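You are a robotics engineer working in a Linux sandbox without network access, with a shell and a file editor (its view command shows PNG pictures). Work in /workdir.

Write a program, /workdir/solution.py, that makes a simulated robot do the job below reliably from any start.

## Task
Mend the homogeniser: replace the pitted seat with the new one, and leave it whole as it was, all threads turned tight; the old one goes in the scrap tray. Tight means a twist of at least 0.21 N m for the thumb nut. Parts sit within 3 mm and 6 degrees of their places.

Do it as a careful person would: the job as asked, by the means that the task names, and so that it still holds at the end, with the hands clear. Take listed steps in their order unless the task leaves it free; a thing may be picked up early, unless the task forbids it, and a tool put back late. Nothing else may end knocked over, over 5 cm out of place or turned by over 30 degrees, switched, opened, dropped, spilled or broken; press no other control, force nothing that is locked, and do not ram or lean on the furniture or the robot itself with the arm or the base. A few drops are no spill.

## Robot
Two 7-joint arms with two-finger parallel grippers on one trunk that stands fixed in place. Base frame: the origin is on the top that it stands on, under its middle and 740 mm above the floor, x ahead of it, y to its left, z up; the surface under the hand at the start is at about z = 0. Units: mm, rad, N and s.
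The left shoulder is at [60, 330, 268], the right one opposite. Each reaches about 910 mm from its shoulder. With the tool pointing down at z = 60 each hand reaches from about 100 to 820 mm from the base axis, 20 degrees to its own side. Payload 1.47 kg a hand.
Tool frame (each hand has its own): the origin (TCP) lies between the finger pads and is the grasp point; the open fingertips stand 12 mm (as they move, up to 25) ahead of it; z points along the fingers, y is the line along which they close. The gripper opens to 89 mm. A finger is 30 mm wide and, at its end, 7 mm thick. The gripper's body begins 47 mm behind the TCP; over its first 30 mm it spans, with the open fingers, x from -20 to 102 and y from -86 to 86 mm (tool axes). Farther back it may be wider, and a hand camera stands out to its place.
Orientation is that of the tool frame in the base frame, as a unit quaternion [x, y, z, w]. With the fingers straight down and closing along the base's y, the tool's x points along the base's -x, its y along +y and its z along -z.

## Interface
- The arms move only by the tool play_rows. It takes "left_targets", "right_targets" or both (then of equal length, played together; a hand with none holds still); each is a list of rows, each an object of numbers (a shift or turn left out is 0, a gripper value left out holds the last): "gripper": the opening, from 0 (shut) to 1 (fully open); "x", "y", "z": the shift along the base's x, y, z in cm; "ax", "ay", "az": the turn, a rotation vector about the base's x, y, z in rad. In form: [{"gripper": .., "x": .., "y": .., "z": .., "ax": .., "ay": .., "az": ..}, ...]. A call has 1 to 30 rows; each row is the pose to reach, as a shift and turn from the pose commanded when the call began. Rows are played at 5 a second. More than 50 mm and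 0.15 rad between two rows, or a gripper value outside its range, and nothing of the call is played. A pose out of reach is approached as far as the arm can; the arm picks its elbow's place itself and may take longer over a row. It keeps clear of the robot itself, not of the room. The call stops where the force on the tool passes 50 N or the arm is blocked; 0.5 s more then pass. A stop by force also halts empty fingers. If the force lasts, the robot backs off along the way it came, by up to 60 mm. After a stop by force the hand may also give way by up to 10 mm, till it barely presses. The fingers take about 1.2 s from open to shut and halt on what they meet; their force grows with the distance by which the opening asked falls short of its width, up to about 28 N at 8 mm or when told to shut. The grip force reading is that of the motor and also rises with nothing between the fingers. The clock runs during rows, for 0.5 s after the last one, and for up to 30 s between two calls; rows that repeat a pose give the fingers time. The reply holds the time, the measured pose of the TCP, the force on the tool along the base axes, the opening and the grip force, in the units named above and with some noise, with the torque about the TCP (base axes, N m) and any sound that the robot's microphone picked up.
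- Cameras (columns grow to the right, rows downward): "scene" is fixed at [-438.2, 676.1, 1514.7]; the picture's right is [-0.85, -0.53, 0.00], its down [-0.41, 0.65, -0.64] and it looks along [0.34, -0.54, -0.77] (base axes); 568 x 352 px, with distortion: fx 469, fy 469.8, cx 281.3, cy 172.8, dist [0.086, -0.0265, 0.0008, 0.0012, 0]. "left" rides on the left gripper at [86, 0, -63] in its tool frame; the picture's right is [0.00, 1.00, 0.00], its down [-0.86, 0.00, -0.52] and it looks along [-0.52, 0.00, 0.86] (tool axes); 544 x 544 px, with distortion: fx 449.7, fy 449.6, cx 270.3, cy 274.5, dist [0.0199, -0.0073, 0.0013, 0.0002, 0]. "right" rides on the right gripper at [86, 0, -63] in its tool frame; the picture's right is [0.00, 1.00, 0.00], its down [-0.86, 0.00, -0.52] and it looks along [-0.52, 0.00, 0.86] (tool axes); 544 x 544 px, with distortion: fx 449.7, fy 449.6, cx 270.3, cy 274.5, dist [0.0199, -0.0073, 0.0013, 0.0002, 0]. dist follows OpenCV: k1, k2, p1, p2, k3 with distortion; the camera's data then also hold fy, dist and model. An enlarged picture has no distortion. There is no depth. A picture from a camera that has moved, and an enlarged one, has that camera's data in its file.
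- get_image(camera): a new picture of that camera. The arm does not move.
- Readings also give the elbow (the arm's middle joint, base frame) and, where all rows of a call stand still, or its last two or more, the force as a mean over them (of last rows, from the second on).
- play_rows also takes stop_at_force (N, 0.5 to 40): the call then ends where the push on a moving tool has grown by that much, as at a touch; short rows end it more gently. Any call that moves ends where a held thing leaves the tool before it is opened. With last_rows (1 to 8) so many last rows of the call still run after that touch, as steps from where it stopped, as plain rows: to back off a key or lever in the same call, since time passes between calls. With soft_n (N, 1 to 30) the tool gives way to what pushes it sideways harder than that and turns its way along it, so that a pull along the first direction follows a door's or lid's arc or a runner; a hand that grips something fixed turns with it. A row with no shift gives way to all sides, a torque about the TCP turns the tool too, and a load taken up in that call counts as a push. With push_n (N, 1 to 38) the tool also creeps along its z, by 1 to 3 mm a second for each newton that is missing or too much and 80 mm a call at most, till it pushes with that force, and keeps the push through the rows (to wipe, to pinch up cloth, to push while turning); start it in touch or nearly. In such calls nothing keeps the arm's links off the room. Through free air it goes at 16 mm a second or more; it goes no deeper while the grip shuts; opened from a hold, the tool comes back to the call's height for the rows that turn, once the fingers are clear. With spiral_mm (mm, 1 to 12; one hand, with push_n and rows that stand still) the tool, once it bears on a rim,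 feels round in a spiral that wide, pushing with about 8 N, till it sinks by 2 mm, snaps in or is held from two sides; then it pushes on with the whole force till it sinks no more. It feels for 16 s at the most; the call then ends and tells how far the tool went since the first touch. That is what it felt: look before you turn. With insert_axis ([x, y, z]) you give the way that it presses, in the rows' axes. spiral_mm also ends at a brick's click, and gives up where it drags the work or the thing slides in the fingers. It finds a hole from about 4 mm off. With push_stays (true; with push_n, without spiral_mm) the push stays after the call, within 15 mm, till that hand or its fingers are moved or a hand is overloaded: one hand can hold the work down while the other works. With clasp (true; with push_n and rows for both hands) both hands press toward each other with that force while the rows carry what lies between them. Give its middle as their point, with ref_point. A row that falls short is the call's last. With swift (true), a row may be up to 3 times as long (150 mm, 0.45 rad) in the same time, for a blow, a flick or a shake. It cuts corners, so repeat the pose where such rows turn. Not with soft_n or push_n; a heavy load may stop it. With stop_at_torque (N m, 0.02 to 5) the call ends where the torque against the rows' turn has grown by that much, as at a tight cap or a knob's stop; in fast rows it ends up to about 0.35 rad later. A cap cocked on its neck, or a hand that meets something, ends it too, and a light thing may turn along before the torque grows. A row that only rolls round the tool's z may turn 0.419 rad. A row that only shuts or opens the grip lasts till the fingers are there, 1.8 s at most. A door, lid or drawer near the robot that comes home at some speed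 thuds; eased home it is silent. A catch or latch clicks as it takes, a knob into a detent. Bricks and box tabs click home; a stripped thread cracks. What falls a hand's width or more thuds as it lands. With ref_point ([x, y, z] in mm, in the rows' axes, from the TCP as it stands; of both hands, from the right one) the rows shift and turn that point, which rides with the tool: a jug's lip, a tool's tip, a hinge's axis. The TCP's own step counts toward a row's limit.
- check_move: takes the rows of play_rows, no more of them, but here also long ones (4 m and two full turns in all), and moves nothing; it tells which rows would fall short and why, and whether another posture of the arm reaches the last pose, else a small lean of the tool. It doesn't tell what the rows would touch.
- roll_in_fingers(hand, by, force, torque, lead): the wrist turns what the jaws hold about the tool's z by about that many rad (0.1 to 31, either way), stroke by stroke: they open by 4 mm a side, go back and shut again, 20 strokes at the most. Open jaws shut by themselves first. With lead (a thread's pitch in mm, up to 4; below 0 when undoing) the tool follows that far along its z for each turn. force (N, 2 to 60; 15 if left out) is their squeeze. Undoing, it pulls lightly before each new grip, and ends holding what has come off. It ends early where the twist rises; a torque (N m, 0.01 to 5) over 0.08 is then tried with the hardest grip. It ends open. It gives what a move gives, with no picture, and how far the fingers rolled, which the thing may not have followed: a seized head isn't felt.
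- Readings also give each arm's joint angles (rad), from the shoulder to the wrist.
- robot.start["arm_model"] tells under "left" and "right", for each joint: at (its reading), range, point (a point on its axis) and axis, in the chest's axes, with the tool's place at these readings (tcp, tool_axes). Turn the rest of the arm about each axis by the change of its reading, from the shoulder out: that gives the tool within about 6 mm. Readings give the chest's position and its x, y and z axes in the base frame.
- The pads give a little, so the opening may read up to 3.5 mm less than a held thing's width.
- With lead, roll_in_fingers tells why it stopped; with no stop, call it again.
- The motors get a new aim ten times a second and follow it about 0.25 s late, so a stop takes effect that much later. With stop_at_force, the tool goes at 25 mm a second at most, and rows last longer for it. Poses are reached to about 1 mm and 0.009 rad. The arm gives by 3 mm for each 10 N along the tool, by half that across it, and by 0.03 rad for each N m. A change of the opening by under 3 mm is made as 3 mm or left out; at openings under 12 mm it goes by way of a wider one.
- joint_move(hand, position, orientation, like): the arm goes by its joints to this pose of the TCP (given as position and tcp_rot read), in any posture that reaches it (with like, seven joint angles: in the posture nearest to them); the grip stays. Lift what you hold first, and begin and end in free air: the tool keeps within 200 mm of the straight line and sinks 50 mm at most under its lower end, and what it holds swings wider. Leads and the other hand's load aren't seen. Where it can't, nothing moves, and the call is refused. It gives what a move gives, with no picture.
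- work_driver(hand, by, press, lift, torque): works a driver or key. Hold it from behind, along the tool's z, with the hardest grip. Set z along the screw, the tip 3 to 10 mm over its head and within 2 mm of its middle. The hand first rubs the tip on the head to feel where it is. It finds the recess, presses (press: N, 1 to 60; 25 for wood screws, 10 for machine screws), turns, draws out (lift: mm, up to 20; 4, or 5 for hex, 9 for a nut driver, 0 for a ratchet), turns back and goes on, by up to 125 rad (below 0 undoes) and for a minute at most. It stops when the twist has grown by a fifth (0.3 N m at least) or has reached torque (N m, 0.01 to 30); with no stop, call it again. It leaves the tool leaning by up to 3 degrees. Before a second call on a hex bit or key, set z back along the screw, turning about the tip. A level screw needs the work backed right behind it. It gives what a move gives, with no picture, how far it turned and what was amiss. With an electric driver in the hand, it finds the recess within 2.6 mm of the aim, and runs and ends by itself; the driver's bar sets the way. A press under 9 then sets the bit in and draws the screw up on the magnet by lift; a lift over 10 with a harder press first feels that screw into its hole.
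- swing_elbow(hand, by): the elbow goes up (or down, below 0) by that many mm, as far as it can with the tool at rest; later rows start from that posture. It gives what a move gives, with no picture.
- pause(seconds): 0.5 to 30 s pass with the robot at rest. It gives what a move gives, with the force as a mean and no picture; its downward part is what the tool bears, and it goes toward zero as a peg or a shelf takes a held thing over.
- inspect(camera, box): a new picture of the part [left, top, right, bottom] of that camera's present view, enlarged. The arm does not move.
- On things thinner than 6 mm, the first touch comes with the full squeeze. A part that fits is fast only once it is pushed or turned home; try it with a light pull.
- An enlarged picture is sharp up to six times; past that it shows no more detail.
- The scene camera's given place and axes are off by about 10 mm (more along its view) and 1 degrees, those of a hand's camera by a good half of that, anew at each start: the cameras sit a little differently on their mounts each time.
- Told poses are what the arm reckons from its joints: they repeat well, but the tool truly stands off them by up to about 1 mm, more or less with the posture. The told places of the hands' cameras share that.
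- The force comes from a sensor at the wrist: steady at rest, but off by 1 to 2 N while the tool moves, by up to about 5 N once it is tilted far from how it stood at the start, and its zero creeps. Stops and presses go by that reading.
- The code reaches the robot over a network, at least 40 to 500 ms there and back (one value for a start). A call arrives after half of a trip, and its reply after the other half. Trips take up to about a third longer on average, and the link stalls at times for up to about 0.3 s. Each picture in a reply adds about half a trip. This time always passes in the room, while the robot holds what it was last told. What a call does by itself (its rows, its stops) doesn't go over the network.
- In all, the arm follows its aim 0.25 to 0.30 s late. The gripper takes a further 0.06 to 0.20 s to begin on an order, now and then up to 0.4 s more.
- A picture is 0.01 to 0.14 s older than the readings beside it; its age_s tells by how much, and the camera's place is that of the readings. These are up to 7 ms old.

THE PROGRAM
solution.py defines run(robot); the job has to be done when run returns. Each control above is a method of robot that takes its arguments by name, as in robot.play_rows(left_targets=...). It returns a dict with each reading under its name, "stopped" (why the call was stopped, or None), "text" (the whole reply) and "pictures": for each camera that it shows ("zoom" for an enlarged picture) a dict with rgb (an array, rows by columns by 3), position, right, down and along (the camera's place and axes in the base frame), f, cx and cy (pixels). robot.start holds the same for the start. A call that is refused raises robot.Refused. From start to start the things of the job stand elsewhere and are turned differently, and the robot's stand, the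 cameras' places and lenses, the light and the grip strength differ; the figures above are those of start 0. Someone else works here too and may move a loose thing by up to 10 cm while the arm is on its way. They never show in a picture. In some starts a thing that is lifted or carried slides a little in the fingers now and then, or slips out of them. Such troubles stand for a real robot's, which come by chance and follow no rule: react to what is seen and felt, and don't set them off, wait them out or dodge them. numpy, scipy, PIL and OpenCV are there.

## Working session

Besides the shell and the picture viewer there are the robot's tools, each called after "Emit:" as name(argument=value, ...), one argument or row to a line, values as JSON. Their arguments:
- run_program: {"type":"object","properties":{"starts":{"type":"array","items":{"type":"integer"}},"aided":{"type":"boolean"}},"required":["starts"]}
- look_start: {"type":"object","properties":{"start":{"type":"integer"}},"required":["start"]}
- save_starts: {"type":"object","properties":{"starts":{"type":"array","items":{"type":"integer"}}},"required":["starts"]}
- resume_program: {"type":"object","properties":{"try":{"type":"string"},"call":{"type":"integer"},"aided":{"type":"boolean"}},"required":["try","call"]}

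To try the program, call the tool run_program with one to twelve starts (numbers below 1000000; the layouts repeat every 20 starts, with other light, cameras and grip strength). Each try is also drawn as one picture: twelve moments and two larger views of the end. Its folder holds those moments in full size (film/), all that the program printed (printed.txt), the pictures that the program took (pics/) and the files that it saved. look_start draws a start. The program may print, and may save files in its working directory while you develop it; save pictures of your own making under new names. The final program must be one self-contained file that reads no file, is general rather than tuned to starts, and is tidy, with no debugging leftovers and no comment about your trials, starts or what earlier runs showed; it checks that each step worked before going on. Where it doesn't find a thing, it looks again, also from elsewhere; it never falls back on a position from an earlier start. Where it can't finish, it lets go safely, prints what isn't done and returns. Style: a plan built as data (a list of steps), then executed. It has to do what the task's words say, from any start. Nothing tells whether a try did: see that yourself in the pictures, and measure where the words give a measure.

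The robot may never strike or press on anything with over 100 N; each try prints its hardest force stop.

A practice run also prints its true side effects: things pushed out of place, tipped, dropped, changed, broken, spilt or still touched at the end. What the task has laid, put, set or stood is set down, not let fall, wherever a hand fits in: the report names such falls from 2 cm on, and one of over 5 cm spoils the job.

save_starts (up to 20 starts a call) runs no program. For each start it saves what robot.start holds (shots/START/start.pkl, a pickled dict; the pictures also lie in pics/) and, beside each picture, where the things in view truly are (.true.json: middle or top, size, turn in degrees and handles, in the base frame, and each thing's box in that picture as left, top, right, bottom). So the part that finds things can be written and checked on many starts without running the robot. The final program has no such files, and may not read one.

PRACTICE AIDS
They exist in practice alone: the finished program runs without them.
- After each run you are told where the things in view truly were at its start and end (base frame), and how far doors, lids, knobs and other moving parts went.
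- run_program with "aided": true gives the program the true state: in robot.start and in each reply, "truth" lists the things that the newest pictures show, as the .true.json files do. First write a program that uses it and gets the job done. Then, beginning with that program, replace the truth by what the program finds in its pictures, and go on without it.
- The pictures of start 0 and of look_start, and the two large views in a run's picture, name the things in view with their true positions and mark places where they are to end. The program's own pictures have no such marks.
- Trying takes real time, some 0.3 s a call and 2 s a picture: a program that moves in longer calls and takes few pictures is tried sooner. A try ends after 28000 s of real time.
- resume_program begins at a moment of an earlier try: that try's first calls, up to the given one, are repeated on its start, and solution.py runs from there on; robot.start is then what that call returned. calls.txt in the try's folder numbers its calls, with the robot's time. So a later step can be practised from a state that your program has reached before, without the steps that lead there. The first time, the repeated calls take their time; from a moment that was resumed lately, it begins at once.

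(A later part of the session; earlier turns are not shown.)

```bash
cd /workdir; cat src/5_hand.py src/7_plan.py
```

```text
# ------------------------------------------------------------------------------------------------ hands

FULL_GAP = 88.8


def fingertip(gap):
    """How far the fingertips stand ahead of the TCP."""
    return 25 - 13 * (gap / FULL_GAP) ** 2


def fingers(gap):
    """The fingers as boxes in the tool's frame, widening towards the wrist."""
    return [Box(30, thick, -47, ahead, y=side * (gap + thick) / 2)
            for side in (-1, 1) for thick, ahead in ((8, fingertip(gap)), (15, 0), (28, -20))]


def hull(gap):
    """Points round the whole hand, in the tool's frame: fingers, body and camera."""
    return points_on(fingers(gap) + [Box(44, gap + 84, -77, -47), Box(82, 50, -90, -47, x=61)], 5)


class Hand:
    """One arm: its readings, the pose last commanded (aim), its camera and what it holds."""

    def __init__(self, robot, side):
        self.robot, self.side = robot, side
        self.sign = 1 if side == "left" else -1
        self.shoulder = shift(60, 330 * self.sign)
        self.rest = pointing_down(330, 620 * self.sign, 400, 0)
        self.note(robot.start)
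        self.aim = self.pose
        self.camera = inverse(self.pose) @ camera_pose(robot.start["pictures"][side])   # in the tool's frame
        self.white = None
        self.held = None

    def note(self, reply):
        side = self.side
        self.pose = frame(reply[f"{side}_position"], Rotation.from_quat(reply[f"{side}_tcp_rot"]))
        self.gap = reply[f"{side}_finger_gap"]
        self.twist = reply[f"{side}_ft_torque"][2]
        self.wrist = self.sign * np.degrees(reply[f"{side}_joint angles"][6])

    def look(self):
        picture = self.robot.get_image(camera=self.side)["pictures"][self.side]
        view = View(picture, self.pose @ self.camera, [Placed(box, self.pose) for box in fingers(self.gap)], self.white)
        self.white = view.white
        return view

    def bearing(self, pose):
        return np.degrees(np.arctan2(*(pose - self.shoulder)[1::-1, 3]))

    def winding(self, pose):
        """About how far the wrist is turned from the middle of its range in that pose."""
        return wrap(heading_of(pose) - self.bearing(pose))

    def turn_to(self, pose):
        """The turn about the vertical that leads to the pose without passing the wrist's limit."""
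        now = self.wrist + wrap(self.winding(self.aim) - self.wrist)
        return self.winding(pose) - now + wrap(self.bearing(pose) - self.bearing(self.aim))

    def stretch(self, pose):
        """How awkward the place is for this arm: near 0 where it is easy, over 1 where it is hardly in reach."""
        distance = apart(pose, self.shoulder)
        return (distance / 690) ** 6 + (205 / max(distance, 1)) ** 8 + distance / 4000

    def strain(self, pose):
        return self.stretch(pose) + (self.winding(pose) / 140) ** 4

    def rows(self, poses, gap=None):
        rows, turn = [], np.zeros(3)
        for pose in poses:
            step = step_between(self.aim, pose)
            turn = min(step[3:], step[3:] - 2 * np.pi * unit(step[3:]), key=lambda way: np.linalg.norm(way - turn))
            rows.append(dict(zip(("x", "y", "z", "ax", "ay", "az"), map(float, (*step[:3] / 10, *turn)))))
        if gap is not None:
            rows[0]["gripper"] = float(np.clip(gap / FULL_GAP, 0, 1))
        return {f"{self.side}_targets": rows}

    def can_play(self, poses):
        some = poses[::-(len(poses) // 30 + 1)][::-1]
        return "fall short" not in self.robot.check_move(**self.rows(some))["text"]

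    def play(self, poses, gap=None, **guard):
        """Plays the poses as rows, and tells whether the guard (a stop at a force or torque) ended them."""
        for first in range(0, len(poses), 30):
            path = [self.aim] + poses[first:first + 30]
            reply = self.robot.play_rows(**self.rows(path[1:], gap), **guard)
            self.note(reply)
            stop = reply["stopped"]
            if stop:
                path = [pose for start, end in zip(path, path[1:]) for pose in line(start, end, 0.5, 0.01)]
            self.aim = min(path if stop else path[-1:], key=self.miss)
            short = self.miss(self.aim) > 4
            if short:
                self.aim = self.pose
            if self.held and ("left the tool" in (stop or "") or abs(self.gap - self.held.width) > 5):
                raise Trouble(f"the {self.let_go().name} slipped out of the fingers")
            if (stop or short) and not (stop and (guard or gap is not None)):
                raise Trouble(f"the {self.side} hand could not go on ({stop or 'out of reach'})")
            if stop:
                return True
        return False

    def miss(self, pose):
        return np.linalg.norm(step_between(pose, self.pose) * ([1] * 3 + [50] * 3))

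    def move(self, pose, mm=25.0, gap=None, **guard):
        return self.play(line(self.aim, pose, mm), gap, **guard)

    def move_to_height(self, z, mm=25.0, **guard):
        return self.move(at_height(self.aim, z), mm, **guard)

    def raise_elbow(self):
        """An elbow that has swung aside uses up the wrist's range, and is brought back up."""
        if abs(wrap(self.wrist - self.winding(self.aim))) > 25:
            self.note(self.robot.swing_elbow(hand=self.side, by=300))

    def grip(self, gap):
        """Sets the fingers; a jolt halts them, so they get a second order then."""
        if self.play([self.aim], gap):
            self.play([self.aim], gap)

    def seize(self, thing):
        """Takes note that the shut fingers hold the thing; they have centred it and turned it their way."""
        if not -4 < self.gap - thing.width < 2.5:
            raise Trouble(f"the fingers missed the {thing.name}")
        x, _, z = (inverse(self.pose) @ thing.pose)[:3, 3]
        about = 0 if thing.round or abs(wrap(yaw_of(thing.pose) - heading_of(self.pose))) < 90 else 180
        self.held = thing
        thing.put(self.pose @ shift(x, 0, z) @ spin("x", 180) @ spin("z", about), self)

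    def let_go(self):
        """Takes note that the thing has left the fingers: down onto its base if it was over it, else the bench."""
        thing, self.held = self.held, None
        if apart(thing.pose, thing.place) < 5:
            thing.put(thing.place, thing.base)
        else:
            thing.put(upright(*thing.pose[:2, 3], 0, yaw_of(thing.pose)))
        return thing

    def feel(self):
        """Feels round for the hole that the held thing has just missed, and follows it in."""
        self.note(self.robot.play_rows(**self.rows([self.aim]), push_n=8, spiral_mm=4))
        self.aim = self.pose

    def turn(self, degrees, **guard):
        """Turns the tool about the vertical and follows a thread as it does so; above 0 undoes."""
        end = shift(z=PITCH * degrees / 360) @ turned(self.aim, degrees)
        return self.play(line(self.aim, end, 10, 0.4), **guard)


# ------------------------------------------------------------------------------------------------ the plan

PLAN = [
    ("survey",),
    ("calibrate", "left"),
    ("calibrate", "right"),
    ("unscrew", "first nut"),
    ("unscrew", "second nut"),
    ("take_off", "yoke"),
    ("take_off", "guide"),
    ("scrap", "pitted seat"),
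    ("fit", "new seat"),
    ("fit", "guide"),
    ("fit", "plunger"),
    ("fit", "spring"),
    ("fit", "yoke"),
    ("fit", "second nut"),
    ("fit", "first nut"),
    ("run_down", "first nut"),
    ("run_down", "second nut"),
    ("tighten", "second nut"),
    ("tighten", "first nut"),
    ("tighten", "second nut"),
    ("inspect", "yoke", "first nut", "second nut"),
]
TRIES = 5


def run(robot):
    job = Job(robot)

    def attempt(action, *names):
        try:
            getattr(job, action)(*names)
            return True
        except (Trouble, robot.Refused) as trouble:
            print(f"{action.replace('_', ' ')} {', '.join(names)}: {trouble}")
            return False

    def perform(step):
        for _ in range(TRIES):
            if attempt(*step):
                return True
            if not any(map(attempt, ("free_hand", "free_hand", "set_down"))):
                break
        return False

    left = list(itertools.dropwhile(perform, PLAN))
    attempt("stand_clear")
    print("Not done: " + "; ".join(" ".join(step) for step in left) if left else "The homogeniser is mended.")
```

```bash
cd /workdir; cat src/6_job.py
```

```text
# ------------------------------------------------------------------------------------------------ the job

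CLEARANCE = 25.0    # kept under the hand and what it holds on the way
FAR = 1.4           # the stretch beyond which a place is left to the other hand
STROKE = 170.0      # of the wrist, in turning a nut
TIGHT = 0.38        # N m

# Places of the TCP, with y to the hand's own side, from which it looks over the bench.
SURVEY = ((300, 130, 420), (330, 470, 420))
# Shifts from the block, heights, and turns of the wrist, from which a camera's mount is measured.
CALIBRATION = ((0, 0, 240, 0), (0, 0, 200, 65), (-30, 30, 260, 30), (0, 0, 200, -65), (20, -20, 180, -20))


class Job:
    def __init__(self, robot):
        self.scene = Scene()
        self.bench, self.things, self.block = self.scene.bench, self.scene.things, self.scene.things["block"]
        self.hands = [Hand(robot, side) for side in ("left", "right")]
        self.hand = self.hands[0]       # the one at work; the other one rests

    # ---- getting about

    def use(self, hand):
        if hand is not self.hand:
            self.travel(self.hand.rest)
            self.hand = hand

    def handiest(self, thing, goal=None):
        """The hand that can best take the thing; it is a help if it can reach the goal, too."""
        return min(self.hands, key=lambda hand: self.effort(thing, hand)(self.best_grip(thing, hand))
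                   + 0.1 * (hand is not self.hand) + (0 if goal is None else min(hand.stretch(goal), FAR)))

    def way_to(self, goal, gap=None):
        """The lowest of a few ways, round and over what stands on the bench, that the arm can follow to the goal."""
        hand, held = self.hand, self.hand.held
        start, turn, body = hand.aim, hand.turn_to(goal), hull(max(hand.gap, gap or 0))
        if held:
            load = [apply(inverse(hand.pose) @ thing.pose, thing.points[::3]) for thing in self.scene.load(held)]
            body = np.vstack([body, *load])
        ground = self.bench.heights(self.scene.besides(held), margin=12)
        step = step_between(start, turned(goal, -turn))
        share = np.linspace(0, 1, 2 + int(max(np.linalg.norm(step[:2]) / 20, abs(turn) / 8)))
        aside = np.cross(unit(step[:3] * (1, 1, 0)), (0, 0, 1)) * np.sin(np.pi * share)[:, None]
        ways = []
        for bend, turning in itertools.product((0, -70, 70, -150, 150), (share, share * 2, share * 2 - 1)):
            way = [shift(*bend * side) @ turned(stepped(start, step * part), turn * np.clip(done, 0, 1))
                   for part, side, done in zip(share, aside, turning)]
            levels = np.array([self.bench.lowest(ground, body, pose) + CLEARANCE for pose in way])
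            if not held:
                levels = np.maximum(levels, [pose[2, 3] for pose in way])
            levels = ndimage.grey_closing(ndimage.maximum_filter1d(levels, 3), 9, mode="nearest")
            cost = levels.mean() + levels.max() / 2 + abs(bend) / 5 + 50 * max(map(hand.stretch, way))
            ways.append((cost, [at_height(pose, z) for pose, z in zip(way, levels)]))
        for _, way in sorted(ways, key=lambda item: item[0]):
            way[0] = at_height(way[0], max(way[0][2, 3], start[2, 3]))
            way[-1] = at_height(way[-1], max(way[-1][2, 3], goal[2, 3]))
            poses = [pose for one, other in zip([start, *way], [*way, goal]) if np.abs(one - other).max() > 1e-6
                     for pose in line(one, other, 25 if held else 45)] or [goal]
            if hand.can_play(poses):
                return poses
        return None

    def travel(self, goal, gap=None):
        way = self.way_to(goal, gap)
        if way is None:
            raise Trouble(f"the {self.hand.side} hand has no way to {goal[:3, 3].round()}")
        self.hand.play(way, None if self.hand.held else gap)
        self.hand.raise_elbow()

    def effort(self, thing, hand):
        """A measure of how ill a pose of the tool suits the arm, and the room round the thing."""
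        ground = self.bench.heights(self.scene.besides(thing.chain()[0]), margin=8)
        body = hull(thing.width + 20)
        return lambda tool: hand.strain(tool) + max(0, self.bench.lowest(ground, body, tool) - tool[2, 3]) / 40

    def best_grip(self, thing, hand):
        """The pose in which to take the thing; on the block, the fingers must pass beside the studs."""
        turns = range(0, 360, 30 if thing.round and not thing.fitted else 180)
        x, y, z = thing.pose[:3, 3]
        return min((pointing_down(x, y, z + thing.grasp, yaw_of(thing.pose) + turn) for turn in turns),
                   key=self.effort(thing, hand))

    # ---- finding things

    def find(self, thing, gap=None):
        """Brings the hand over the thing, and makes sure of its pose and of those of the things that bear it."""
        self.scene.dead_ends = []
        for attempt in range(5):
            under = self.block if self.block in thing.chain() else thing
            top = max(apply(other.pose, other.points)[:, 2].max() for other in self.scene.load(under))
            height = max(top + 68, 130, 2.2 * under.radius) if under is not self.block else 190
            self.travel(pointing_down(*under.pose[:2, 3], height, heading_of(self.best_grip(thing, self.hand))), gap)
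            view = self.hand.look()
            missing = next((link for link in thing.chain() if not self.scene.confirm(view, link)), None)
            if missing is None:
                return
            if attempt:
                self.scene.dead_ends.append(missing.pose)
            self.hunt(missing, view)
        raise Trouble(f"the {thing.name} is not where it seemed to be")

    def hunt(self, thing, view):
        """Looks for a thing that is not where it was, in the given view and then from ever farther off."""
        (x, y), side = thing.pose[:2, 3], self.hand.sign
        stations = [(x - 40, y, 300), (x - 40, y + 150, 420), (x - 40, y - 150, 420),
                    *((ahead, side * aside, z) for ahead, aside, z in SURVEY)]
        while not self.scene.discover([view], thing):
            if not stations:
                raise Trouble(f"the {thing.name} is nowhere to be seen")
            x, y, z = stations.pop(0)
            self.travel(pointing_down(max(x, 200), y, z, 0, 25), FULL_GAP)
            view = self.hand.look()

    # ---- taking and placing

    def lower(self, z, force):
        """Goes down towards the height till the hand meets that force, and returns by how much it fell short."""
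        self.hand.move_to_height(z, 4, stop_at_force=force)
        return self.hand.pose[2, 3] - z

    def reach_for(self, thing, grip):
        """Brings the open fingers down round the thing."""
        hand, root = self.hand, thing.chain()[0]
        top = max(apply(other.pose, other.points)[:, 2].max() for other in self.scene.load(root))
        self.travel(at_height(grip, hand.aim[2, 3]), thing.width + 18)
        hand.move_to_height(min(top + 35, hand.aim[2, 3]))
        if self.lower(grip[2, 3], 6) > 2.5:
            raise Trouble(f"the fingers met something on their way to the {thing.name}")

    def lift(self):
        """Draws the held thing straight up till it is free of the block or the bench."""
        hand, thing = self.hand, self.hand.held
        free = STUD_TOP + 8 if apart(thing.pose, self.block.pose) < 60 else 30
        if hand.move_to_height(hand.aim[2, 3] + max(0, free - thing.pose[2, 3]), 5, stop_at_force=15):
            raise Trouble(f"the {thing.name} caught on something as it was lifted")

    def take(self, thing):
        """Picks up a thing that has just been found."""
        self.reach_for(thing, self.best_grip(thing, self.hand))
        self.hand.grip(0)
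        self.hand.seize(thing)
        self.lift()

    def tool_for(self, pose, turns=(0,)):
        """The pose of the tool that brings the held thing to the pose; a round thing may be turned, too."""
        thing = self.hand.held
        return min((pose @ spin("z", turn) @ inverse(thing.offset) for turn in (turns if thing.round else (0,))),
                   key=self.effort(thing, self.hand))

    def release(self):
        hand = self.hand
        thing = hand.let_go()
        hand.grip(thing.width + 18)
        hand.move_to_height(hand.aim[2, 3] + 40, 12)
        return thing

    def lay(self, pose):
        """Sets the held thing down at the pose."""
        hand, thing = self.hand, self.hand.held
        tool = self.tool_for(pose, range(0, 360, 30))
        self.travel(shift(z=CLEARANCE + 5) @ tool)
        standing = tool @ thing.offset
        self.scene.confirm(hand.look(), thing)
        tool = standing @ inverse(thing.offset)
        hand.move(shift(z=12) @ tool, 8, stop_at_force=4)
        if self.lower(tool[2, 3] - 5, 3) > 5 + 6:
            raise Trouble(f"something is in the way where the {thing.name} is to stand")
        self.release()
        thing.put(standing, self.scene.tray_at(standing))

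    def free_spot(self, near):
        """A pose on the bare bench, close to the given one, where the held thing can stand and be taken again."""
        thing, effort = self.hand.held, self.effort(self.hand.held, self.hand)
        spots = self.bench.spots(self.scene.besides(thing), max(thing.radius + 25, 55))
        spots = spots[np.argsort(np.linalg.norm(spots - near[:3, 3], axis=1))[:150]]
        poses = [upright(*spot, yaw_of(thing.pose) + turn) for spot in spots
                 for turn in (range(0, 360, 60) if thing.round else (0,))]
        poses.sort(key=lambda pose: effort(pose @ inverse(thing.offset)) + apart(pose, near) / 200)
        while poses:
            if self.way_to(poses[0] @ inverse(thing.offset)):
                return poses[0]
            poses = [pose for pose in poses if apart(pose, poses[0]) > 50]
        raise Trouble(f"there is no room on the bench for the {thing.name}")

    def fetch(self, thing, goal):
        """Picks up the thing with a hand that can take it to the goal; the other may first bring it nearer."""
        self.use(self.handiest(thing, goal))
        self.find(thing, thing.width + 18)
        self.take(thing)
        if self.hand.stretch(goal) > FAR:
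            self.lay(self.free_spot(shift(250)))
            self.use(self.handiest(thing, goal))
            self.find(thing, thing.width + 18)
            self.take(thing)

    def slide_home(self):
        """Lines the held part up over its place, by eye, and lowers it as far as it goes by itself."""
        hand, thing = self.hand, self.hand.held
        rest = THREAD_START if "nut" in thing.name else thing.place[2, 3]
        turns = range(0, 360, 30 if "nut" in thing.name else 180)
        about = yaw_of(inverse(thing.place) @ self.tool_for(thing.place, turns) @ thing.offset)

        def over():
            return at_height(thing.place, STUD_TOP + 7) @ spin("z", about) @ inverse(thing.offset)

        def sink():
            self.lower(hand.pose[2, 3] - (thing.pose[2, 3] - rest) - 4, 6)

        self.travel(over())
        for _ in range(3):
            view = hand.look()
            if not (self.scene.confirm(view, self.block) and self.scene.confirm(view, thing)):
                raise Trouble(f"the {thing.name} and the block cannot be seen in line")
            hand.move(over(), 4)
            for way_down in (sink, hand.feel) * 3:
                way_down()
                if thing.pose[2, 3] < rest + 2.5:
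                    return
            hand.move_to_height(over()[2, 3], 10)
        raise Trouble(f"the {thing.name} does not slide home")

    # ---- turning nuts

    def meet(self, nut):
        """Brings the open fingers round a nut that has just been found; returns the middle of the wrist's strokes."""
        hand, effort = self.hand, self.effort(nut, self.hand)
        x, y, z = nut.pose[:3, 3]
        ahead = pointing_down(x, y, z + nut.grasp, hand.bearing(nut.pose))
        middle = min((turned(ahead, turn) for turn in range(-60, 61, 15)),
                     key=lambda pose: sum(effort(turned(pose, STROKE * part)) for part in np.linspace(-0.5, 0.5, 7)))
        self.reach_for(nut, middle)
        return heading_of(middle)

    def regrip(self, nut, heading):
        hand = self.hand
        if hand.gap < nut.width + 6:
            hand.grip(nut.width + 12)
        hand.play(line(hand.aim, turned(hand.aim, wrap(heading - heading_of(hand.aim))), 10, 0.4))
        hand.grip(0)
        if abs(hand.gap - nut.width) > 4:
            raise Trouble(f"the fingers missed the {nut.name}")

    def wind(self, nut, middle, rise):
        """Turns a nut, stroke by stroke, so that it rises or sinks by so much, or till it meets a stop."""
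        degrees = 360 * rise / PITCH
        strokes = int(np.ceil(abs(degrees) / STROKE))
        for _ in range(strokes):
            self.regrip(nut, middle - degrees / strokes / 2)
            if self.hand.turn(degrees / strokes, **({"stop_at_torque": 0.15} if rise < 0 else {})):
                return

    def comes_off(self):
        """Tries by a light pull whether the nut in the fingers has left its thread."""
        hand, start = self.hand, self.hand.aim
        if hand.move(shift(z=5) @ start, 1, stop_at_force=4):
            hand.move(start)
            return False
        return True

    # ---- the steps of the plan

    def survey(self):
        """Looks over the bench with both hands, and finds the block and the trays."""
        views = []
        for hand in self.hands[::-1]:
            self.use(hand)
            for ahead, aside, z in SURVEY:
                self.travel(pointing_down(ahead, aside * hand.sign, z, 0, 25), FULL_GAP)
                views.append(hand.look())
        for thing in (self.block, *self.scene.trays):
            if not self.scene.discover(views, thing):
                raise Trouble(f"the {thing.name} is nowhere to be seen")
        self.bench.learn(views, self.scene.known())

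    def calibrate(self, side):
        """Measures how a hand's camera sits on its mount, from views of the block from several sides."""
        self.use(next(hand for hand in self.hands if hand.side == side))
        hand, block, sightings = self.hand, self.block, []
        for x, y, z, turn in CALIBRATION:
            self.travel(pointing_down(*block.pose[:2, 3] + (x, y), z, hand.bearing(block.pose) + turn))
            view = hand.look()
            pose, score = self.scene.recognise(view, block, [block.pose], grid(20, 2.5, (-9, 0, 9)),
                                               (8, 8, 8, 2, 2, 3), 2, with_load=True)
            if score > SURE:
                sightings.append((view.pose, pose))
            elif not sightings:
                self.hunt(block, view)
        if len(sightings) < 4:
            raise Trouble("the block cannot be made out from all sides")
        change, pose = hand_eye(sightings, block.points[::8], block.pose)
        hand.camera = hand.camera @ change
        block.put(pose)

    def unscrew(self, name):
        nut = self.things[name]
        self.use(self.handiest(nut))
        self.find(nut, nut.width + 18)
        if nut.fitted:
            middle = self.meet(nut)
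            self.wind(nut, middle, max(0.1, THREAD_START + 0.7 - nut.pose[2, 3]))
            for _ in range(8):
                if self.comes_off():
                    break
                self.wind(nut, middle, 0.4 * PITCH)
            else:
                raise Trouble(f"the {name} does not come off")
            nut.put(at_height(nut.pose, self.hand.pose[2, 3] - nut.grasp), self.block)
            self.hand.seize(nut)
            self.lift()
            self.lay(self.free_spot(self.block.pose))
            self.find(nut)

    def take_off(self, name):
        thing = self.things[name]
        self.use(self.handiest(thing))
        self.find(thing, thing.width + 18)
        if thing.fitted:
            self.take(thing)
            self.lay(self.free_spot(self.block.pose))
            self.find(thing)

    def scrap(self, name):
        thing, tray = self.things[name], self.things["scrap tray"]
        self.use(self.handiest(tray))
        self.find(tray)
        self.fetch(thing, tray.pose)
        self.lay(tray.pose @ shift(z=TRAY_FLOOR))
        self.find(thing)
        if thing.on is not tray:
            raise Trouble(f"the {name} is not in the {tray.name}")

    def fit(self, name):
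        thing = self.things[name]
        if thing.fitted:
            self.use(self.handiest(thing))
            self.find(thing, thing.width + 18)
        if not (thing.fitted if "nut" in name else thing.is_home()):
            self.fetch(thing, thing.place)
            self.slide_home()
            self.release()
            self.find(thing)
        if not (thing.fitted if "nut" in name else thing.is_home()):
            raise Trouble(f"the {name} does not sit right")

    def run_down(self, name):
        """Screws a nut down to its own height and no farther, so that the yoke stays level on the spring."""
        nut = self.things[name]
        self.use(self.handiest(nut))
        for _ in range(5):
            self.find(nut, nut.width + 18)
            proud = nut.pose[2, 3] - nut.place[2, 3]
            if not nut.fitted:
                break
            if proud < 0.7:
                return
            self.wind(nut, self.meet(nut), 0.2 - proud)
            self.hand.grip(nut.width + 18)
        raise Trouble(f"the {name} does not run down its thread")

    def tighten(self, name):
        nut = self.things[name]
        self.use(self.handiest(nut))
        hand = self.hand
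        self.find(nut, nut.width + 18)
        middle = self.meet(nut)
        for _ in range(6):
            self.regrip(nut, middle + STROKE / 2)
            gone, step, twists = 0.0, 1.5, []
            while gone < STROKE:
                hand.turn(-step)
                gone, twists = gone + step, twists + [hand.twist]
                if twists[-1] > TIGHT or len(twists) >= 10 and min(twists[-10:]) > 0.7 * TIGHT:
                    hand.grip(nut.width + 18)
                    return
                step = 1.5 if twists[-1] > 0.22 else 4 if twists[-1] > 0.07 else min(2 * step, 15)
        raise Trouble(f"the {name} does not get tight")

    def inspect(self, *names):
        for name in names:
            thing = self.things[name]
            self.use(self.handiest(thing))
            self.find(thing)
            if not thing.is_home():
                raise Trouble(f"the {name} does not sit right")

    # ---- after a trouble, and at the end

    def free_hand(self):
        """Sets down what the hand holds, opens it and draws it up."""
        hand, thing = self.hand, self.hand.held
        if thing and apart(thing.pose, thing.place) < 5 and thing.pose[2, 3] < STUD_TOP:
            self.lower(hand.aim[2, 3] - (thing.pose[2, 3] - thing.place[2, 3]), 5)
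            self.release()
        elif thing:
            self.lay(self.free_spot(thing.pose))
        else:
            hand.grip(min(max(hand.gap + 12, 40), FULL_GAP))
        hand.move_to_height(max(hand.aim[2, 3], 190), 12)

    def set_down(self):
        """The last resort: lowers what the hand holds onto whatever is under it."""
        if self.hand.held:
            self.lower(self.hand.held.grasp - 5, 4)
            self.release()

    def stand_clear(self):
        self.travel(self.hand.rest)
```

```bash
cd /workdir; cat dev/spy.py dev/resume.py dev/build.sh dev/lg.sh dev/ed.py; for r in runs/018*; do echo $r; grep -c SPIRAL $r/log.txt; done
```

```text
# ---------------- spy (development only)
import builtins, pickle, time as _time, traceback
_LOG = open('log.txt', 'w'); _SHOTS = []; _S = dict(t=0, truth={}, job=None, read=None)
def log(*a): builtins.print(f"{_S['t']:6.1f}", *a, file=_LOG, flush=True)
def print(*a): log('PRINT', *a); builtins.print(f"{_S['t']:.0f}", *a)
def _f(p): return f"({p[0,3]:.1f},{p[1,3]:.1f},{p[2,3]:.1f} y{yaw_of(p):.1f} t{tilt_of(p):.1f})"
_NAMES = {'block': 'homogeniser block', 'guide': 'valve guide', 'plunger': 'valve plunger', 'spring': 'valve spring', 'first nut': 'thumb nut', 'second nut': 'thumb nut'}
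def _true(thing, pose):
    L = _S['truth'].get(_NAMES.get(thing.name, thing.name))
    if not L or pose is None: return ''
    c = apply(pose, thing.middle); t = min(L, key=lambda t: np.linalg.norm(c - t['centre']))
    return f"err {np.round(c - t['centre'], 1)} true yaw {t['yaw']} tilt {t['tilt']}"
class _Spy:
    def __init__(s, r): s.r = r; s.start = r.start; s.Refused = r.Refused; s.n = 0
    def __getattr__(s, name):
        def call(**kw):
            r = getattr(s.r, name)(**kw); s.n += 1
            if r.get('truth'):
                for n in {t['name'] for t in r['truth']}: _S['truth'][n] = [t for t in r['truth'] if t['name'] == n]
            if 'time' in r: _S['t'] = r['time']
            if 'spiral_mm' in kw: log('SPIRAL')
            if name == 'check_move':
                if 'short' in r['text']: log('CHECK', r['text'][:200])
            elif name != 'get_image':
                h = kw.get('hand') or ('left' if 'left_targets' in kw else 'right'); rows = kw.get(h + '_targets', [])
                P = frame(r[h + '_position'], Rotation.from_quat(r[h + '_tcp_rot']))
                extra = [l[:170] for l in r['text'].split('\n') if l.strip() and not l.startswith(('time', 'left_', 'right_', 'chest', 'left joints', 'right joints', 'stopped', 'stops so'))]
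                log(f"  #{s.n} {h[0]} {name[:4]}{len(rows)} {r[h+'_position']} h{heading_of(P):.0f} F{r[h+'_contact_force']} Tz{r[h+'_ft_torque'][2]} g{r[h+'_finger_gap']} J{np.degrees(r[h+'_joint angles']).round().astype(int).tolist()}".replace(', ',','), (r['stopped'] or '')[:90], extra or '')
            else: _S['pic'] = r['pictures'][kw['camera']]
            return r
        return call
def _wrap(cls, name, after=None, before=None):
    old = getattr(cls, name)
    def new(self, *a, **k):
        if before: before(self, *a, **k)
        out = old(self, *a, **k)
        if after: after(self, out, *a, **k)
        return out
    setattr(cls, name, new)
def _looked(hand, view):
    job = _S['job']
    _SHOTS.append(dict(tag=_S.get('step', ''), hand=hand.side, pic=_S['pic'], cam=view.pose, tool=hand.pose, gap=hand.gap, white=view.white, truth=dict(_S['truth']), t=_S['t'], fits=[],
        belief={t.name: (getattr(t.on, 'name', None) if not isinstance(t.on, Hand) else 'HAND', t.pose) for t in job.scene.known()}))
    log(f"  look {len(_SHOTS)-1}")
def _recognised(scene, out, view, thing, *a, **k):
    _SHOTS[-1]['fits'].append((thing.name, *out))
    log(f"    see {thing.name} {out[1]:.2f}", '' if out[0] is None else _f(out[0]), _true(thing, out[0]), 'HELD' if isinstance(thing.on, Hand) else '')
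_wrap(Hand, 'look', _looked); _wrap(Scene, 'recognise', _recognised)
_wrap(Job, '__init__', lambda job, *a: _S.update(job=job))
for _n in {s[0] for s in PLAN} | {'free_hand'}:
    _wrap(Job, _n, before=lambda job, *a, _n=_n: (_S.update(step=f"{_n} {' '.join(a)}"), log('STEP', _n, *a, f"cpu {_time.process_time():.0f}")))
_wrap(Job, 'calibrate', lambda job, *a: log('mount', job.hand.side, np.round(step_between(shift(86, 0, -63) @ spin('y', -31.1) @ spin('z', 90), job.hand.camera) * ([1]*3 + [57.3]*3), 2), _f(job.block.pose)))
_STATES = {}
def _state(job):
    name = lambda on: None if on is None else on.side if isinstance(on, Hand) else on.name
    return dict(things={t.name: (name(t.on), t.offset) for t in job.things.values()}, bare=np.packbits(job.bench.bare), hand=job.hand.side,
        hands={h.side: {k: getattr(h, k) for k in ('aim', 'camera', 'white', 'pose', 'gap', 'wrist', 'twist')} for h in job.hands})
def _keep(job, *a, _n): _STATES[_S['spy'].n] = (( _n, *a), _state(job)); log('   state at call', _S['spy'].n)
for _n in {s[0] for s in PLAN}: _wrap(Job, _n, before=lambda job, *a, _n=_n: _keep(job, *a, _n=_n))
def _played(hand, out, *a, **k):
    d = step_between(hand.aim, hand.pose); _LOG.write(f"        dev {np.round(d[:3], 1)} {np.round(np.degrees(d[3:]), 1)}\n") if _DEV else 0
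_DEV = False
_wrap(Hand, 'play', _played)
_RESUME = None
_run = run
def run(robot):
    spy = _S['spy'] = _Spy(robot)
    if _RESUME:
        import base64, zlib
        spy.n, step, st = pickle.loads(zlib.decompress(base64.b64decode(_RESUME)))
        PLAN[:] = PLAN[PLAN.index(step):]
        spy.start = dict(robot.start, pictures={s: dict(position=[0, 0, 0], right=[1, 0, 0], down=[0, 1, 0], along=[0, 0, 1]) for s in ('left', 'right')})
        def restore(job, *a):
            by = {**job.things, **{h.side: h for h in job.hands}, None: None}
            for n, (on, off) in st['things'].items(): job.things[n].on, job.things[n].offset = by[on], off
            for h in job.hands: vars(h).update(st['hands'][h.side])
            job.hand = by[st['hand']]; job.bench.bare = np.unpackbits(st['bare'])[:job.bench.bare.size].reshape(job.bench.bare.shape) > 0
        for s in ('left', 'right'):
            for k, v in (('position', [0, 0, 0]), ('tcp_rot', [0, 0, 0, 1]), ('finger_gap', 0), ('ft_torque', [0, 0, 0]), ('joint angles', [0] * 7)): spy.start.setdefault(f'{s}_{k}', v)
        _wrap(Job, '__init__', restore)
    try: _run(spy)
    except Exception: print(traceback.format_exc()[-900:])
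    finally: pickle.dump(_SHOTS, open('log.pkl', 'wb')); pickle.dump(_STATES, open('states.pkl', 'wb'))
# resume.py RUN CALL : builds solution.py that goes on from that state
import sys,pickle,zlib,base64,os
os.system('/workdir/dev/build.sh spy '+' '.join(sys.argv[3:]))
n=int(sys.argv[2]); step,st=pickle.load(open(f'/workdir/runs/{sys.argv[1]}/states.pkl','rb'))[n]
open('/workdir/solution.py','a').write(f"\n_RESUME = {base64.b64encode(zlib.compress(pickle.dumps((n,step,st))))!r}\n"); print(step)
#!/bin/bash
cd /workdir; cat src/*.py > dev/final.py; cp dev/final.py solution.py
if [ "$1" = spy ]; then cat dev/spy.py $2 >> solution.py; fi
python3 -m py_compile solution.py && wc -l dev/final.py
#!/bin/bash
# lg.sh RUN pattern before after
grep -v "state at\|  look " /workdir/runs/$1/log.txt | grep -m${5:-1} -B$3 -A$4 "$2" | sed 's/the force on the tool changed by as much as was asked.*/TOUCH/; s/stopped in row/row/; s/ (\(left\|right\) hand)//; s/true yaw/ty/; s/ hand out of reach, approached as far as the arm can//' | tr -s ' ' | cut -c1-${W:-200}
def sub(f,a,b,n=1):
    import glob
    f=glob.glob(f'/workdir/src/{f}*')[0] if len(f)==1 else f
    s=open(f).read(); assert s.count(a)==n,(f,a,s.count(a)); open(f,'w').write(s.replace(a,b))
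runs/018_start1
4
runs/018_start15
5
runs/018_start17
4
runs/018_start2
5
runs/018_start3
1
runs/018_start9
2
```

```bash
cd /workdir; for r in runs/018*; do echo == $r; grep -n "STEP\|SPIRAL" $r/log.txt | grep -B1 SPIRAL | cut -c1-420; done
```

```text
== runs/018_start1
291: 522.0 STEP fit new seat cpu 25
308: 558.8 SPIRAL
317: 563.4 STEP fit guide cpu 26
332: 612.0 SPIRAL
--
364: 639.1 STEP fit yoke cpu 29
380: 674.6 SPIRAL
--
412: 716.4 STEP fit first nut cpu 31
427: 740.9 SPIRAL
== runs/018_start15
289: 511.0 STEP fit new seat cpu 24
307: 557.2 SPIRAL
316: 562.3 STEP fit guide cpu 25
334: 608.0 SPIRAL
--
358: 617.9 STEP fit yoke cpu 28
373: 646.6 SPIRAL
382: 651.0 STEP fit second nut cpu 29
397: 690.4 SPIRAL
--
412: 698.2 STEP fit first nut cpu 30
427: 738.8 SPIRAL
== runs/018_start17
295: 485.4 STEP fit new seat cpu 24
314: 531.6 SPIRAL
323: 536.3 STEP fit guide cpu 26
338: 569.5 SPIRAL
--
388: 623.2 STEP fit second nut cpu 29
403: 644.9 SPIRAL
412: 652.0 STEP fit first nut cpu 31
427: 675.2 SPIRAL
== runs/018_start2
294: 478.6 STEP fit new seat cpu 25
312: 518.0 SPIRAL
321: 522.2 STEP fit guide cpu 26
338: 568.5 SPIRAL
--
363: 578.2 STEP fit yoke cpu 29
378: 603.6 SPIRAL
387: 607.4 STEP fit second nut cpu 30
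402: 630.4 SPIRAL
411: 635.9 STEP fit first nut cpu 31
426: 657.2 SPIRAL
== runs/018_start3
298: 503.1 STEP fit new seat cpu 24
316: 545.2 SPIRAL
== runs/018_start9
329: 644.5 STEP fit guide cpu 27
344: 680.1 SPIRAL
--
369: 694.3 STEP fit yoke cpu 30
384: 721.8 SPIRAL
```

```bash
cd /workdir; for r in 018_start1 018_start15; do echo == $r; W=230 dev/lg.sh $r SPIRAL 6 5 6; done
```

```text
== 018_start1
 539.3 #280 l play6 [348.0,298.8,62.4] h2 F[0.7,-0.6,0.0] Tz0.0 g23.9 J[0,-16,6,165,3,31,6] 
 545.5 #282 l play26 [298.3,-115.8,160.1] h-74 F[0.8,-0.6,0.0] Tz0.01 g23.9 J[34,12,30,115,-7,54,-7] 
 545.5 see block 0.90 (297.7,-115.2,0.0 y-74.1 t0.0) err [-0.3 -0.2 -0.5] ty -74.0 tilt 0 
 545.5 see new seat 0.80 (297.6,-114.4,126.3 y-73.7 t0.1) err [-0.3 1.6 -1.7] ty -164.0 tilt 0 HELD
 547.0 #284 l play1 [298.4,-116.7,162.1] h-74 F[1.0,-0.5,0.0] Tz0.0 g23.9 J[34,12,30,115,-7,54,-7] 
 553.2 #285 l play28 [298.7,-116.8,61.9] h-74 F[1.0,-0.6,0.9] Tz0.0 g23.9 J[36,23,26,120,-15,40,-1] row 28: TOUCH
 558.8 SPIRAL
 558.8 #286 l play1 [298.1,-114.6,56.2] h-74 F[0.9,-0.5,1.5] Tz0.0 g23.9 J[36,23,26,120,-15,39,-2] row 1: it sank and bears again, or is held from two sides; the comm ['the left tool went since the first touch: [-1.0, 3.2, -5.8]']
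 560.1 #287 l play1 [298.1,-114.6,56.1] h-74 F[1.1,-0.5,0.5] Tz0.01 g41.6 J[36,23,26,120,-15,39,-2] 
 561.6 #288 l play4 [298.5,-115.1,95.9] h-74 F[1.1,-0.5,0.5] Tz0.01 g41.6 J[34,19,28,119,-12,44,-4] 
 563.4 #290 l play4 [298.0,-115.4,190.2] h-74 F[0.9,-0.3,0.5] Tz0.0 g41.6 J[33,10,31,112,-6,59,-8] 
 563.4 see block 0.83 (297.6,-115.2,0.0 y-74.1 t0.0) err [-0.4 -0.2 -0.5] ty -74.0 tilt 0 
--
 579.1 #300 l play7 [299.3,100.8,67.7] h-74 F[0.9,-0.4,-1.6] Tz0.01 g37.9 J[24,-9,21,156,6,32,-35] 
 584.7 #302 l play23 [298.1,-115.8,165.6] h-74 F[0.9,-0.3,-1.6] Tz0.0 g37.9 J[30,12,34,115,-8,55,-6] 
 584.7 see block 0.89 (298.0,-115.4,0.0 y-74.2 t0.0) err [-0. -0.4 -0.5] ty -74.0 tilt 0 
 584.7 see guide 0.96 (297.7,-115.2,127.0 y-74.0 t0.2) err [-0.3 0.8 -1. ] ty -74.0 tilt 0 HELD
 586.3 #304 l play1 [298.9,-116.0,165.8] h-74 F[0.8,-0.5,-1.7] Tz0.0 g37.9 J[30,13,34,114,-8,55,-6] 
 588.8 #305 l play26 [298.4,-115.7,137.5] h-74 F[0.9,-0.3,-1.7] Tz0.01 g37.9 J[31,15,33,117,-10,51,-5] row 9: TOUCH
 612.0 SPIRAL
 612.0 #306 l play1 [297.2,-114.6,66.9] h-76 F[1.0,-5.6,4.3] Tz1.06 g38.4 J[32,23,30,120,-16,41,-3] ['the left tool went since the first touch: [-1.4, 1.2, -0.6]']
 613.7 #307 l play1 [296.8,-114.2,66.8] h-76 F[0.9,-0.7,0.5] Tz0.01 g55.6 J[32,23,30,120,-16,41,-3] 
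 615.2 #308 l play4 [296.8,-112.1,102.9] h-78 F[0.9,-0.7,0.5] Tz0.0 g55.6 J[30,18,33,119,-13,46,-7] 
 615.2 PRINT fit guide: the left hand could not go on (out of reach)
 615.2 STEP free_hand cpu 27
--
 661.4 #332 r play6 [359.0,-279.2,56.3] h-74 F[-0.6,0.5,-3.0] Tz-0.01 g26.0 J[-20,-13,32,162,14,30,74] 
 666.3 #334 r play20 [296.9,-115.2,154.7] h-74 F[-0.7,-0.1,-2.2] Tz-0.02 g26.0 J[-4,-33,45,152,28,56,94] 
 666.3 see block 0.86 (297.1,-114.3,0.0 y-74.1 t0.0) err [ 0.1 -0.3 -0.5] ty -74.0 tilt 0 
 666.3 see yoke 0.91 (296.8,-114.2,127.4 y-74.2 t0.1) err [-0.2 0.8 -0.6] ty -74.0 tilt 0 HELD
 667.9 #336 r play1 [297.0,-115.4,155.4] h-74 F[-0.7,0.2,-3.1] Tz-0.01 g26.0 J[-4,-33,45,152,28,57,94] 
 669.5 #337 r play10 [296.8,-116.0,147.5] h-74 F[-0.8,0.1,-2.9] Tz-0.01 g26.0 J[-4,-32,46,152,28,55,94] row 4: TOUCH
 674.6 SPIRAL
 674.6 #338 r play1 [297.6,-114.4,120.6] h-74 F[-0.7,0.4,-2.2] Tz-0.02 g26.0 J[-5,-28,49,154,28,49,95] row 1: it sank and bears again, or is held from two sides; the com ['the right tool went since the first touch: [0.4, 0.3, -6.0
 675.9 #339 r play1 [297.9,-114.0,120.5] h-74 F[-0.7,0.1,-0.7] Tz-0.02 g43.5 J[-6,-28,49,154,28,49,95] 
 677.4 #340 r play4 [296.9,-114.8,160.6] h-74 F[-0.5,-0.2,-0.4] Tz-0.02 g43.5 J[-4,-33,44,151,27,58,94] 
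 684.4 #342 r play30 [297.3,-114.4,183.3] h17 F[-0.6,0.0,-0.5] Tz-0.01 g43.5 J[16,-30,25,150,14,58,13] 
 688.5 #343 r play17 [297.0,-114.2,189.3] h106 F[-0.7,0.4,-0.5] Tz-0.02 g43.5 J[33,-27,8,149,5,58,-68] 
--
 730.2 #372 r play6 [238.9,18.4,57.5] h56 F[-0.6,0.4,-1.0] Tz-0.01 g28.8 J[23,5,39,145,-6,31,11] 
 735.2 #374 r play20 [309.1,-152.3,155.8] h46 F[-0.4,0.4,-0.7] Tz0.0 g28.8 J[17,-29,19,155,11,53,-19] 
 735.2 see block 0.64 (297.5,-114.0,0.0 y-74.2 t0.0) err [ 0.5 0. -0.5] ty -74.0 tilt 0 
 735.2 see first nut 0.85 (308.4,-152.8,127.6 y46.0 t0.7) err [-0.7 0.1 0.1] ty 121.0 tilt 0 HELD
 736.8 #376 r play1 [309.6,-152.2,156.3] h46 F[-0.7,0.1,-0.6] Tz-0.01 g28.8 J[17,-28,18,155,11,53,-19] 
 738.3 #377 r play5 [309.4,-152.0,147.9] h46 F[-1.7,0.2,0.1] Tz-0.01 g28.8 J[17,-27,19,155,11,52,-19] row 4: TOUCH
 740.9 SPIRAL
 740.9 #378 r play1 [308.3,-152.7,140.5] h46 F[-0.4,0.6,-0.6] Tz-0.01 g28.4 J[17,-27,19,156,11,50,-19] row 1: it sank and bears again, or is held from two sides; the com ['the right tool went since the first touch: [-1.3, -0.6, -7
 742.2 #379 r play1 [308.3,-152.7,140.5] h46 F[-0.6,0.5,-0.9] Tz-0.01 g47.2 J[17,-27,19,156,11,50,-19] 
 743.7 #380 r play4 [307.5,-153.0,180.2] h46 F[-0.5,0.3,-0.9] Tz-0.01 g47.2 J[17,-31,17,153,10,58,-19] 
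 748.1 #382 r play17 [297.3,-114.2,190.0] h106 F[-0.8,0.4,-0.7] Tz-0.01 g47.2 J[31,-28,10,149,5,58,-68] 
 748.1 see block 0.93 (297.1,-114.7,0.0 y-74.1 t0.0) err [ 0.1 -0.7 -0.5] ty -74.0 tilt 0 
== 018_start15
 537.9 #280 l play30 [261.1,293.9,247.9] h10 F[-0.5,-0.3,-0.1] Tz-0.01 g23.7 J[30,-60,-14,156,-12,83,34] 
 544.3 #281 l play28 [160.0,135.2,161.5] h-120 F[-0.7,-0.1,0.3] Tz0.0 g23.7 J[84,-55,-21,167,-18,67,-41] 
 544.3 see block 0.87 (159.2,135.6,0.0 y60.5 t0.0) err [-0.8 0.6 -0.5] ty -120.0 tilt 0 
 544.3 see new seat 0.91 (159.9,135.3,127.6 y-120.0 t0.3) err [-0.1 1.3 -0.4] ty 91.0 tilt 0 HELD
 545.9 #283 l play1 [158.9,136.4,162.5] h-119 F[-0.5,0.0,-0.4] Tz0.0 g23.7 J[83,-56,-21,168,-18,67,-41] 
 552.1 #284 l play28 [158.7,135.6,63.8] h-119 F[-0.3,0.0,1.5] Tz0.0 g23.7 J[81,-37,-28,178,-25,39,-40] row 27: TOUCH
 557.2 SPIRAL
 557.2 #285 l play1 [160.0,137.5,57.7] h-119 F[-0.8,-0.4,1.0] Tz-0.01 g23.7 J[81,-36,-28,178,-26,37,-41] row 1: it sank and bears again, or is held from two sides; the comm ['the left tool went since the first touch: [0.8, 2.4, -5
 558.7 #286 l play1 [159.9,137.5,57.6] h-119 F[-0.8,-0.4,0.1] Tz-0.01 g41.6 J[81,-36,-28,178,-26,37,-41] 
 560.4 #287 l play4 [159.9,138.0,97.8] h-119 F[-0.5,-0.2,0.1] Tz-0.02 g41.6 J[81,-47,-25,175,-23,51,-41] 
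 562.3 #289 l play4 [159.4,135.4,190.4] h-119 F[-0.6,0.0,0.0] Tz-0.01 g41.6 J[84,-57,-19,164,-16,72,-41] 
 562.3 see block 0.85 (159.1,135.6,0.0 y60.5 t0.0) err [-0.9 0.6 -0.5] ty -120.0 tilt 0 
--
 591.0 #303 r play6 [320.2,-19.1,68.1] h60 F[-0.3,0.2,-1.2] Tz-0.02 g38.0 J[22,5,28,142,-4,34,-7] 
 595.7 #305 r play18 [157.9,136.1,165.7] h61 F[-0.8,-0.1,-2.0] Tz-0.02 g38.0 J[38,7,41,122,-6,53,21] 
 595.7 see block 0.91 (159.6,135.1,0.0 y60.1 t0.0) err [-0.4 0.1 -0.5] ty -120.0 tilt 0 
 595.7 see guide 0.96 (157.3,135.8,126.9 y60.6 t0.3) err [-0.7 -0.3 -1.1] ty -119.0 tilt 0 HELD
 597.5 #307 r play1 [159.9,136.0,167.6] h61 F[-0.3,0.0,-1.8] Tz-0.02 g38.0 J[38,7,41,121,-5,54,21] 
 600.1 #308 r play26 [160.1,135.8,137.8] h61 F[-0.2,0.0,-1.4] Tz-0.01 g38.0 J[39,10,40,123,-8,49,23] row 9: TOUCH
 608.0 SPIRAL
 608.0 #309 r play1 [160.5,135.4,68.4] h60 F[-0.6,0.1,-0.5] Tz-0.02 g38.0 J[42,19,36,126,-17,39,30] row 1: it sank and bears again, or is held from two sides; the com ['the right tool went since the first touch: [0.4, -0.6, -69.5]
 609.3 #310 r play1 [160.5,135.6,68.4] h60 F[-0.5,0.0,0.7] Tz-0.01 g55.7 J[42,19,36,126,-17,39,30] 
 610.9 #311 r play4 [160.2,135.4,107.8] h60 F[-0.2,0.6,0.6] Tz-0.02 g55.7 J[40,13,39,125,-12,45,26] 
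 612.6 #313 r play3 [159.9,135.8,189.4] h60 F[-0.1,0.0,0.3] Tz-0.01 g55.7 J[38,5,41,119,-4,57,20] 
 612.6 see block 0.85 (160.3,135.5,0.0 y59.9 t0.0) err [ 0.3 0.5 -0.5] ty -120.0 tilt 0 
--
 631.5 #329 r play7 [140.3,-59.6,55.8] h60 F[-0.1,0.2,-1.7] Tz-0.02 g26.0 J[41,-19,38,166,22,31,-2] 
 636.6 #331 r play20 [159.6,135.8,153.7] h60 F[-0.6,0.0,-1.5] Tz-0.02 g26.0 J[36,9,43,122,-7,52,23] 
 636.6 see block 0.89 (159.6,135.4,0.0 y60.1 t0.0) err [-0.4 0.4 -0.5] ty -120.0 tilt 0 
 636.6 see yoke 0.94 (159.0,135.5,126.6 y60.1 t0.3) err [-1. -0.5 -0.4] ty -120.0 tilt 0 HELD
 638.4 #333 r play1 [159.8,135.3,154.0] h60 F[-0.5,0.0,-1.6] Tz-0.02 g26.0 J[36,8,43,122,-7,52,23] 
 640.0 #334 r play10 [160.0,135.8,146.7] h60 F[-0.3,0.0,-1.2] Tz-0.02 g26.0 J[36,9,43,123,-8,50,24] row 4: TOUCH
 646.6 SPIRAL
 646.6 #335 r play1 [159.5,134.1,120.1] h60 F[0.0,0.2,-0.6] Tz-0.02 g26.0 J[37,12,42,125,-11,46,26] row 1: it sank and bears again, or is held from two sides; the com ['the right tool went since the first touch: [-1.2, -1.4, -6.0]
 648.0 #336 r play1 [159.5,134.8,120.4] h60 F[-0.2,0.0,0.8] Tz-0.02 g43.7 J[37,12,42,125,-11,46,26] 
 649.6 #337 r play4 [159.3,134.9,160.6] h60 F[-0.3,-0.1,0.6] Tz-0.02 g43.7 J[36,7,43,122,-6,52,23] 
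 651.0 #339 r play2 [160.1,135.9,190.1] h60 F[-0.1,0.4,0.7] Tz-0.02 g43.7 J[35,5,43,119,-4,57,21] 
 651.0 see block 0.90 (160.2,135.1,0.0 y60.1 t0.0) err [ 0.2 0.1 -0.5] ty -120.0 tilt 0 
--
 663.9 #349 r play6 [219.9,1.0,57.4] h74 F[-0.3,0.2,0.5] Tz-0.02 g28.8 J[29,0,35,150,1,30,-11] 
 669.4 #351 r play22 [140.3,101.4,155.7] h60 F[0.0,0.4,0.7] Tz-0.01 g28.8 J[40,-1,39,130,0,50,19] 
 669.4 see block 0.83 (159.7,134.8,0.0 y60.2 t0.0) err [-0.3 -0.2 -0.5] ty -120.0 tilt 0 
 669.4 see second nut 0.90 (139.5,100.3,128.0 y60.3 t0.8) err [-0.6 -0.8 -0.5] ty -13.0 tilt 1 HELD
 671.0 #353 r play1 [140.7,102.4,155.3] h60 F[-0.3,-0.1,0.5] Tz-0.02 g28.8 J[40,0,39,130,0,51,19] 
 672.6 #354 r play5 [140.6,102.1,147.1] h60 F[-0.5,-0.1,0.3] Tz-0.02 g28.8 J[40,1,39,130,-1,50,20] row 4: TOUCH
 690.4 SPIRAL
 690.4 #355 r play1 [139.2,98.8,140.2] h57 F[4.8,12.9,5.2] Tz-0.03 g28.1 J[40,0,39,133,0,46,22] ['the right tool went since the first touch: [-1.6, -2.9, -0.1]']
 692.2 #356 r play1 [139.2,99.0,140.1] h57 F[0.1,0.1,0.9] Tz-0.01 g46.7 J[40,0,39,133,0,46,22] 
 693.9 #357 r play4 [136.2,90.8,174.2] h57 F[0.1,0.0,0.5] Tz-0.02 g46.7 J[40,-5,39,131,4,54,19] 
 693.9 PRINT fit second nut: the right hand could not go on (out of reach)
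 693.9 STEP free_hand cpu 30
--
 710.8 #371 r play6 [260.2,60.6,57.6] h70 F[-0.2,0.0,0.6] Tz-0.02 g27.6 J[33,13,29,135,-11,34,1] 
 717.7 #373 r play28 [178.8,168.7,155.4] h-30 F[-0.3,0.1,0.5] Tz-0.01 g27.6 J[59,13,18,114,-5,54,110] 
 717.7 see block 0.79 (158.4,134.5,0.0 y60.2 t0.0) err [-0.6 1.5 -0.5] ty -120.0 tilt 0 
 717.7 see first nut 0.88 (178.0,169.6,127.0 y-29.8 t0.5) err [-0. 1.6 -0.5] ty -97.0 tilt 0 HELD
 719.3 #375 r play1 [179.1,168.9,156.4] h-30 F[-0.3,0.1,0.9] Tz-0.02 g27.6 J[59,13,19,114,-5,54,110] 
 721.0 #376 r play5 [178.9,168.4,147.4] h-30 F[-0.9,-0.8,0.8] Tz-0.02 g27.6 J[59,14,18,114,-5,52,110] row 5: TOUCH
 738.8 SPIRAL
 738.8 #377 r play1 [179.9,167.1,140.0] h-30 F[-0.1,1.0,9.7] Tz0.0 g27.6 J[59,14,19,116,-5,50,110] ['the right tool went since the first touch: [1.0, -0.5, -0.9]']
 740.6 #378 r play1 [179.9,167.1,139.9] h-30 F[0.0,0.1,0.7] Tz-0.02 g46.7 J[59,14,19,116,-5,50,110] 
 742.2 #379 r play4 [178.7,164.8,172.9] h-30 F[0.0,0.1,0.6] Tz-0.02 g46.7 J[58,11,19,114,-4,56,109] 
 742.2 PRINT fit first nut: the right hand could not go on (out of reach)
 742.2 STEP free_hand cpu 31
```

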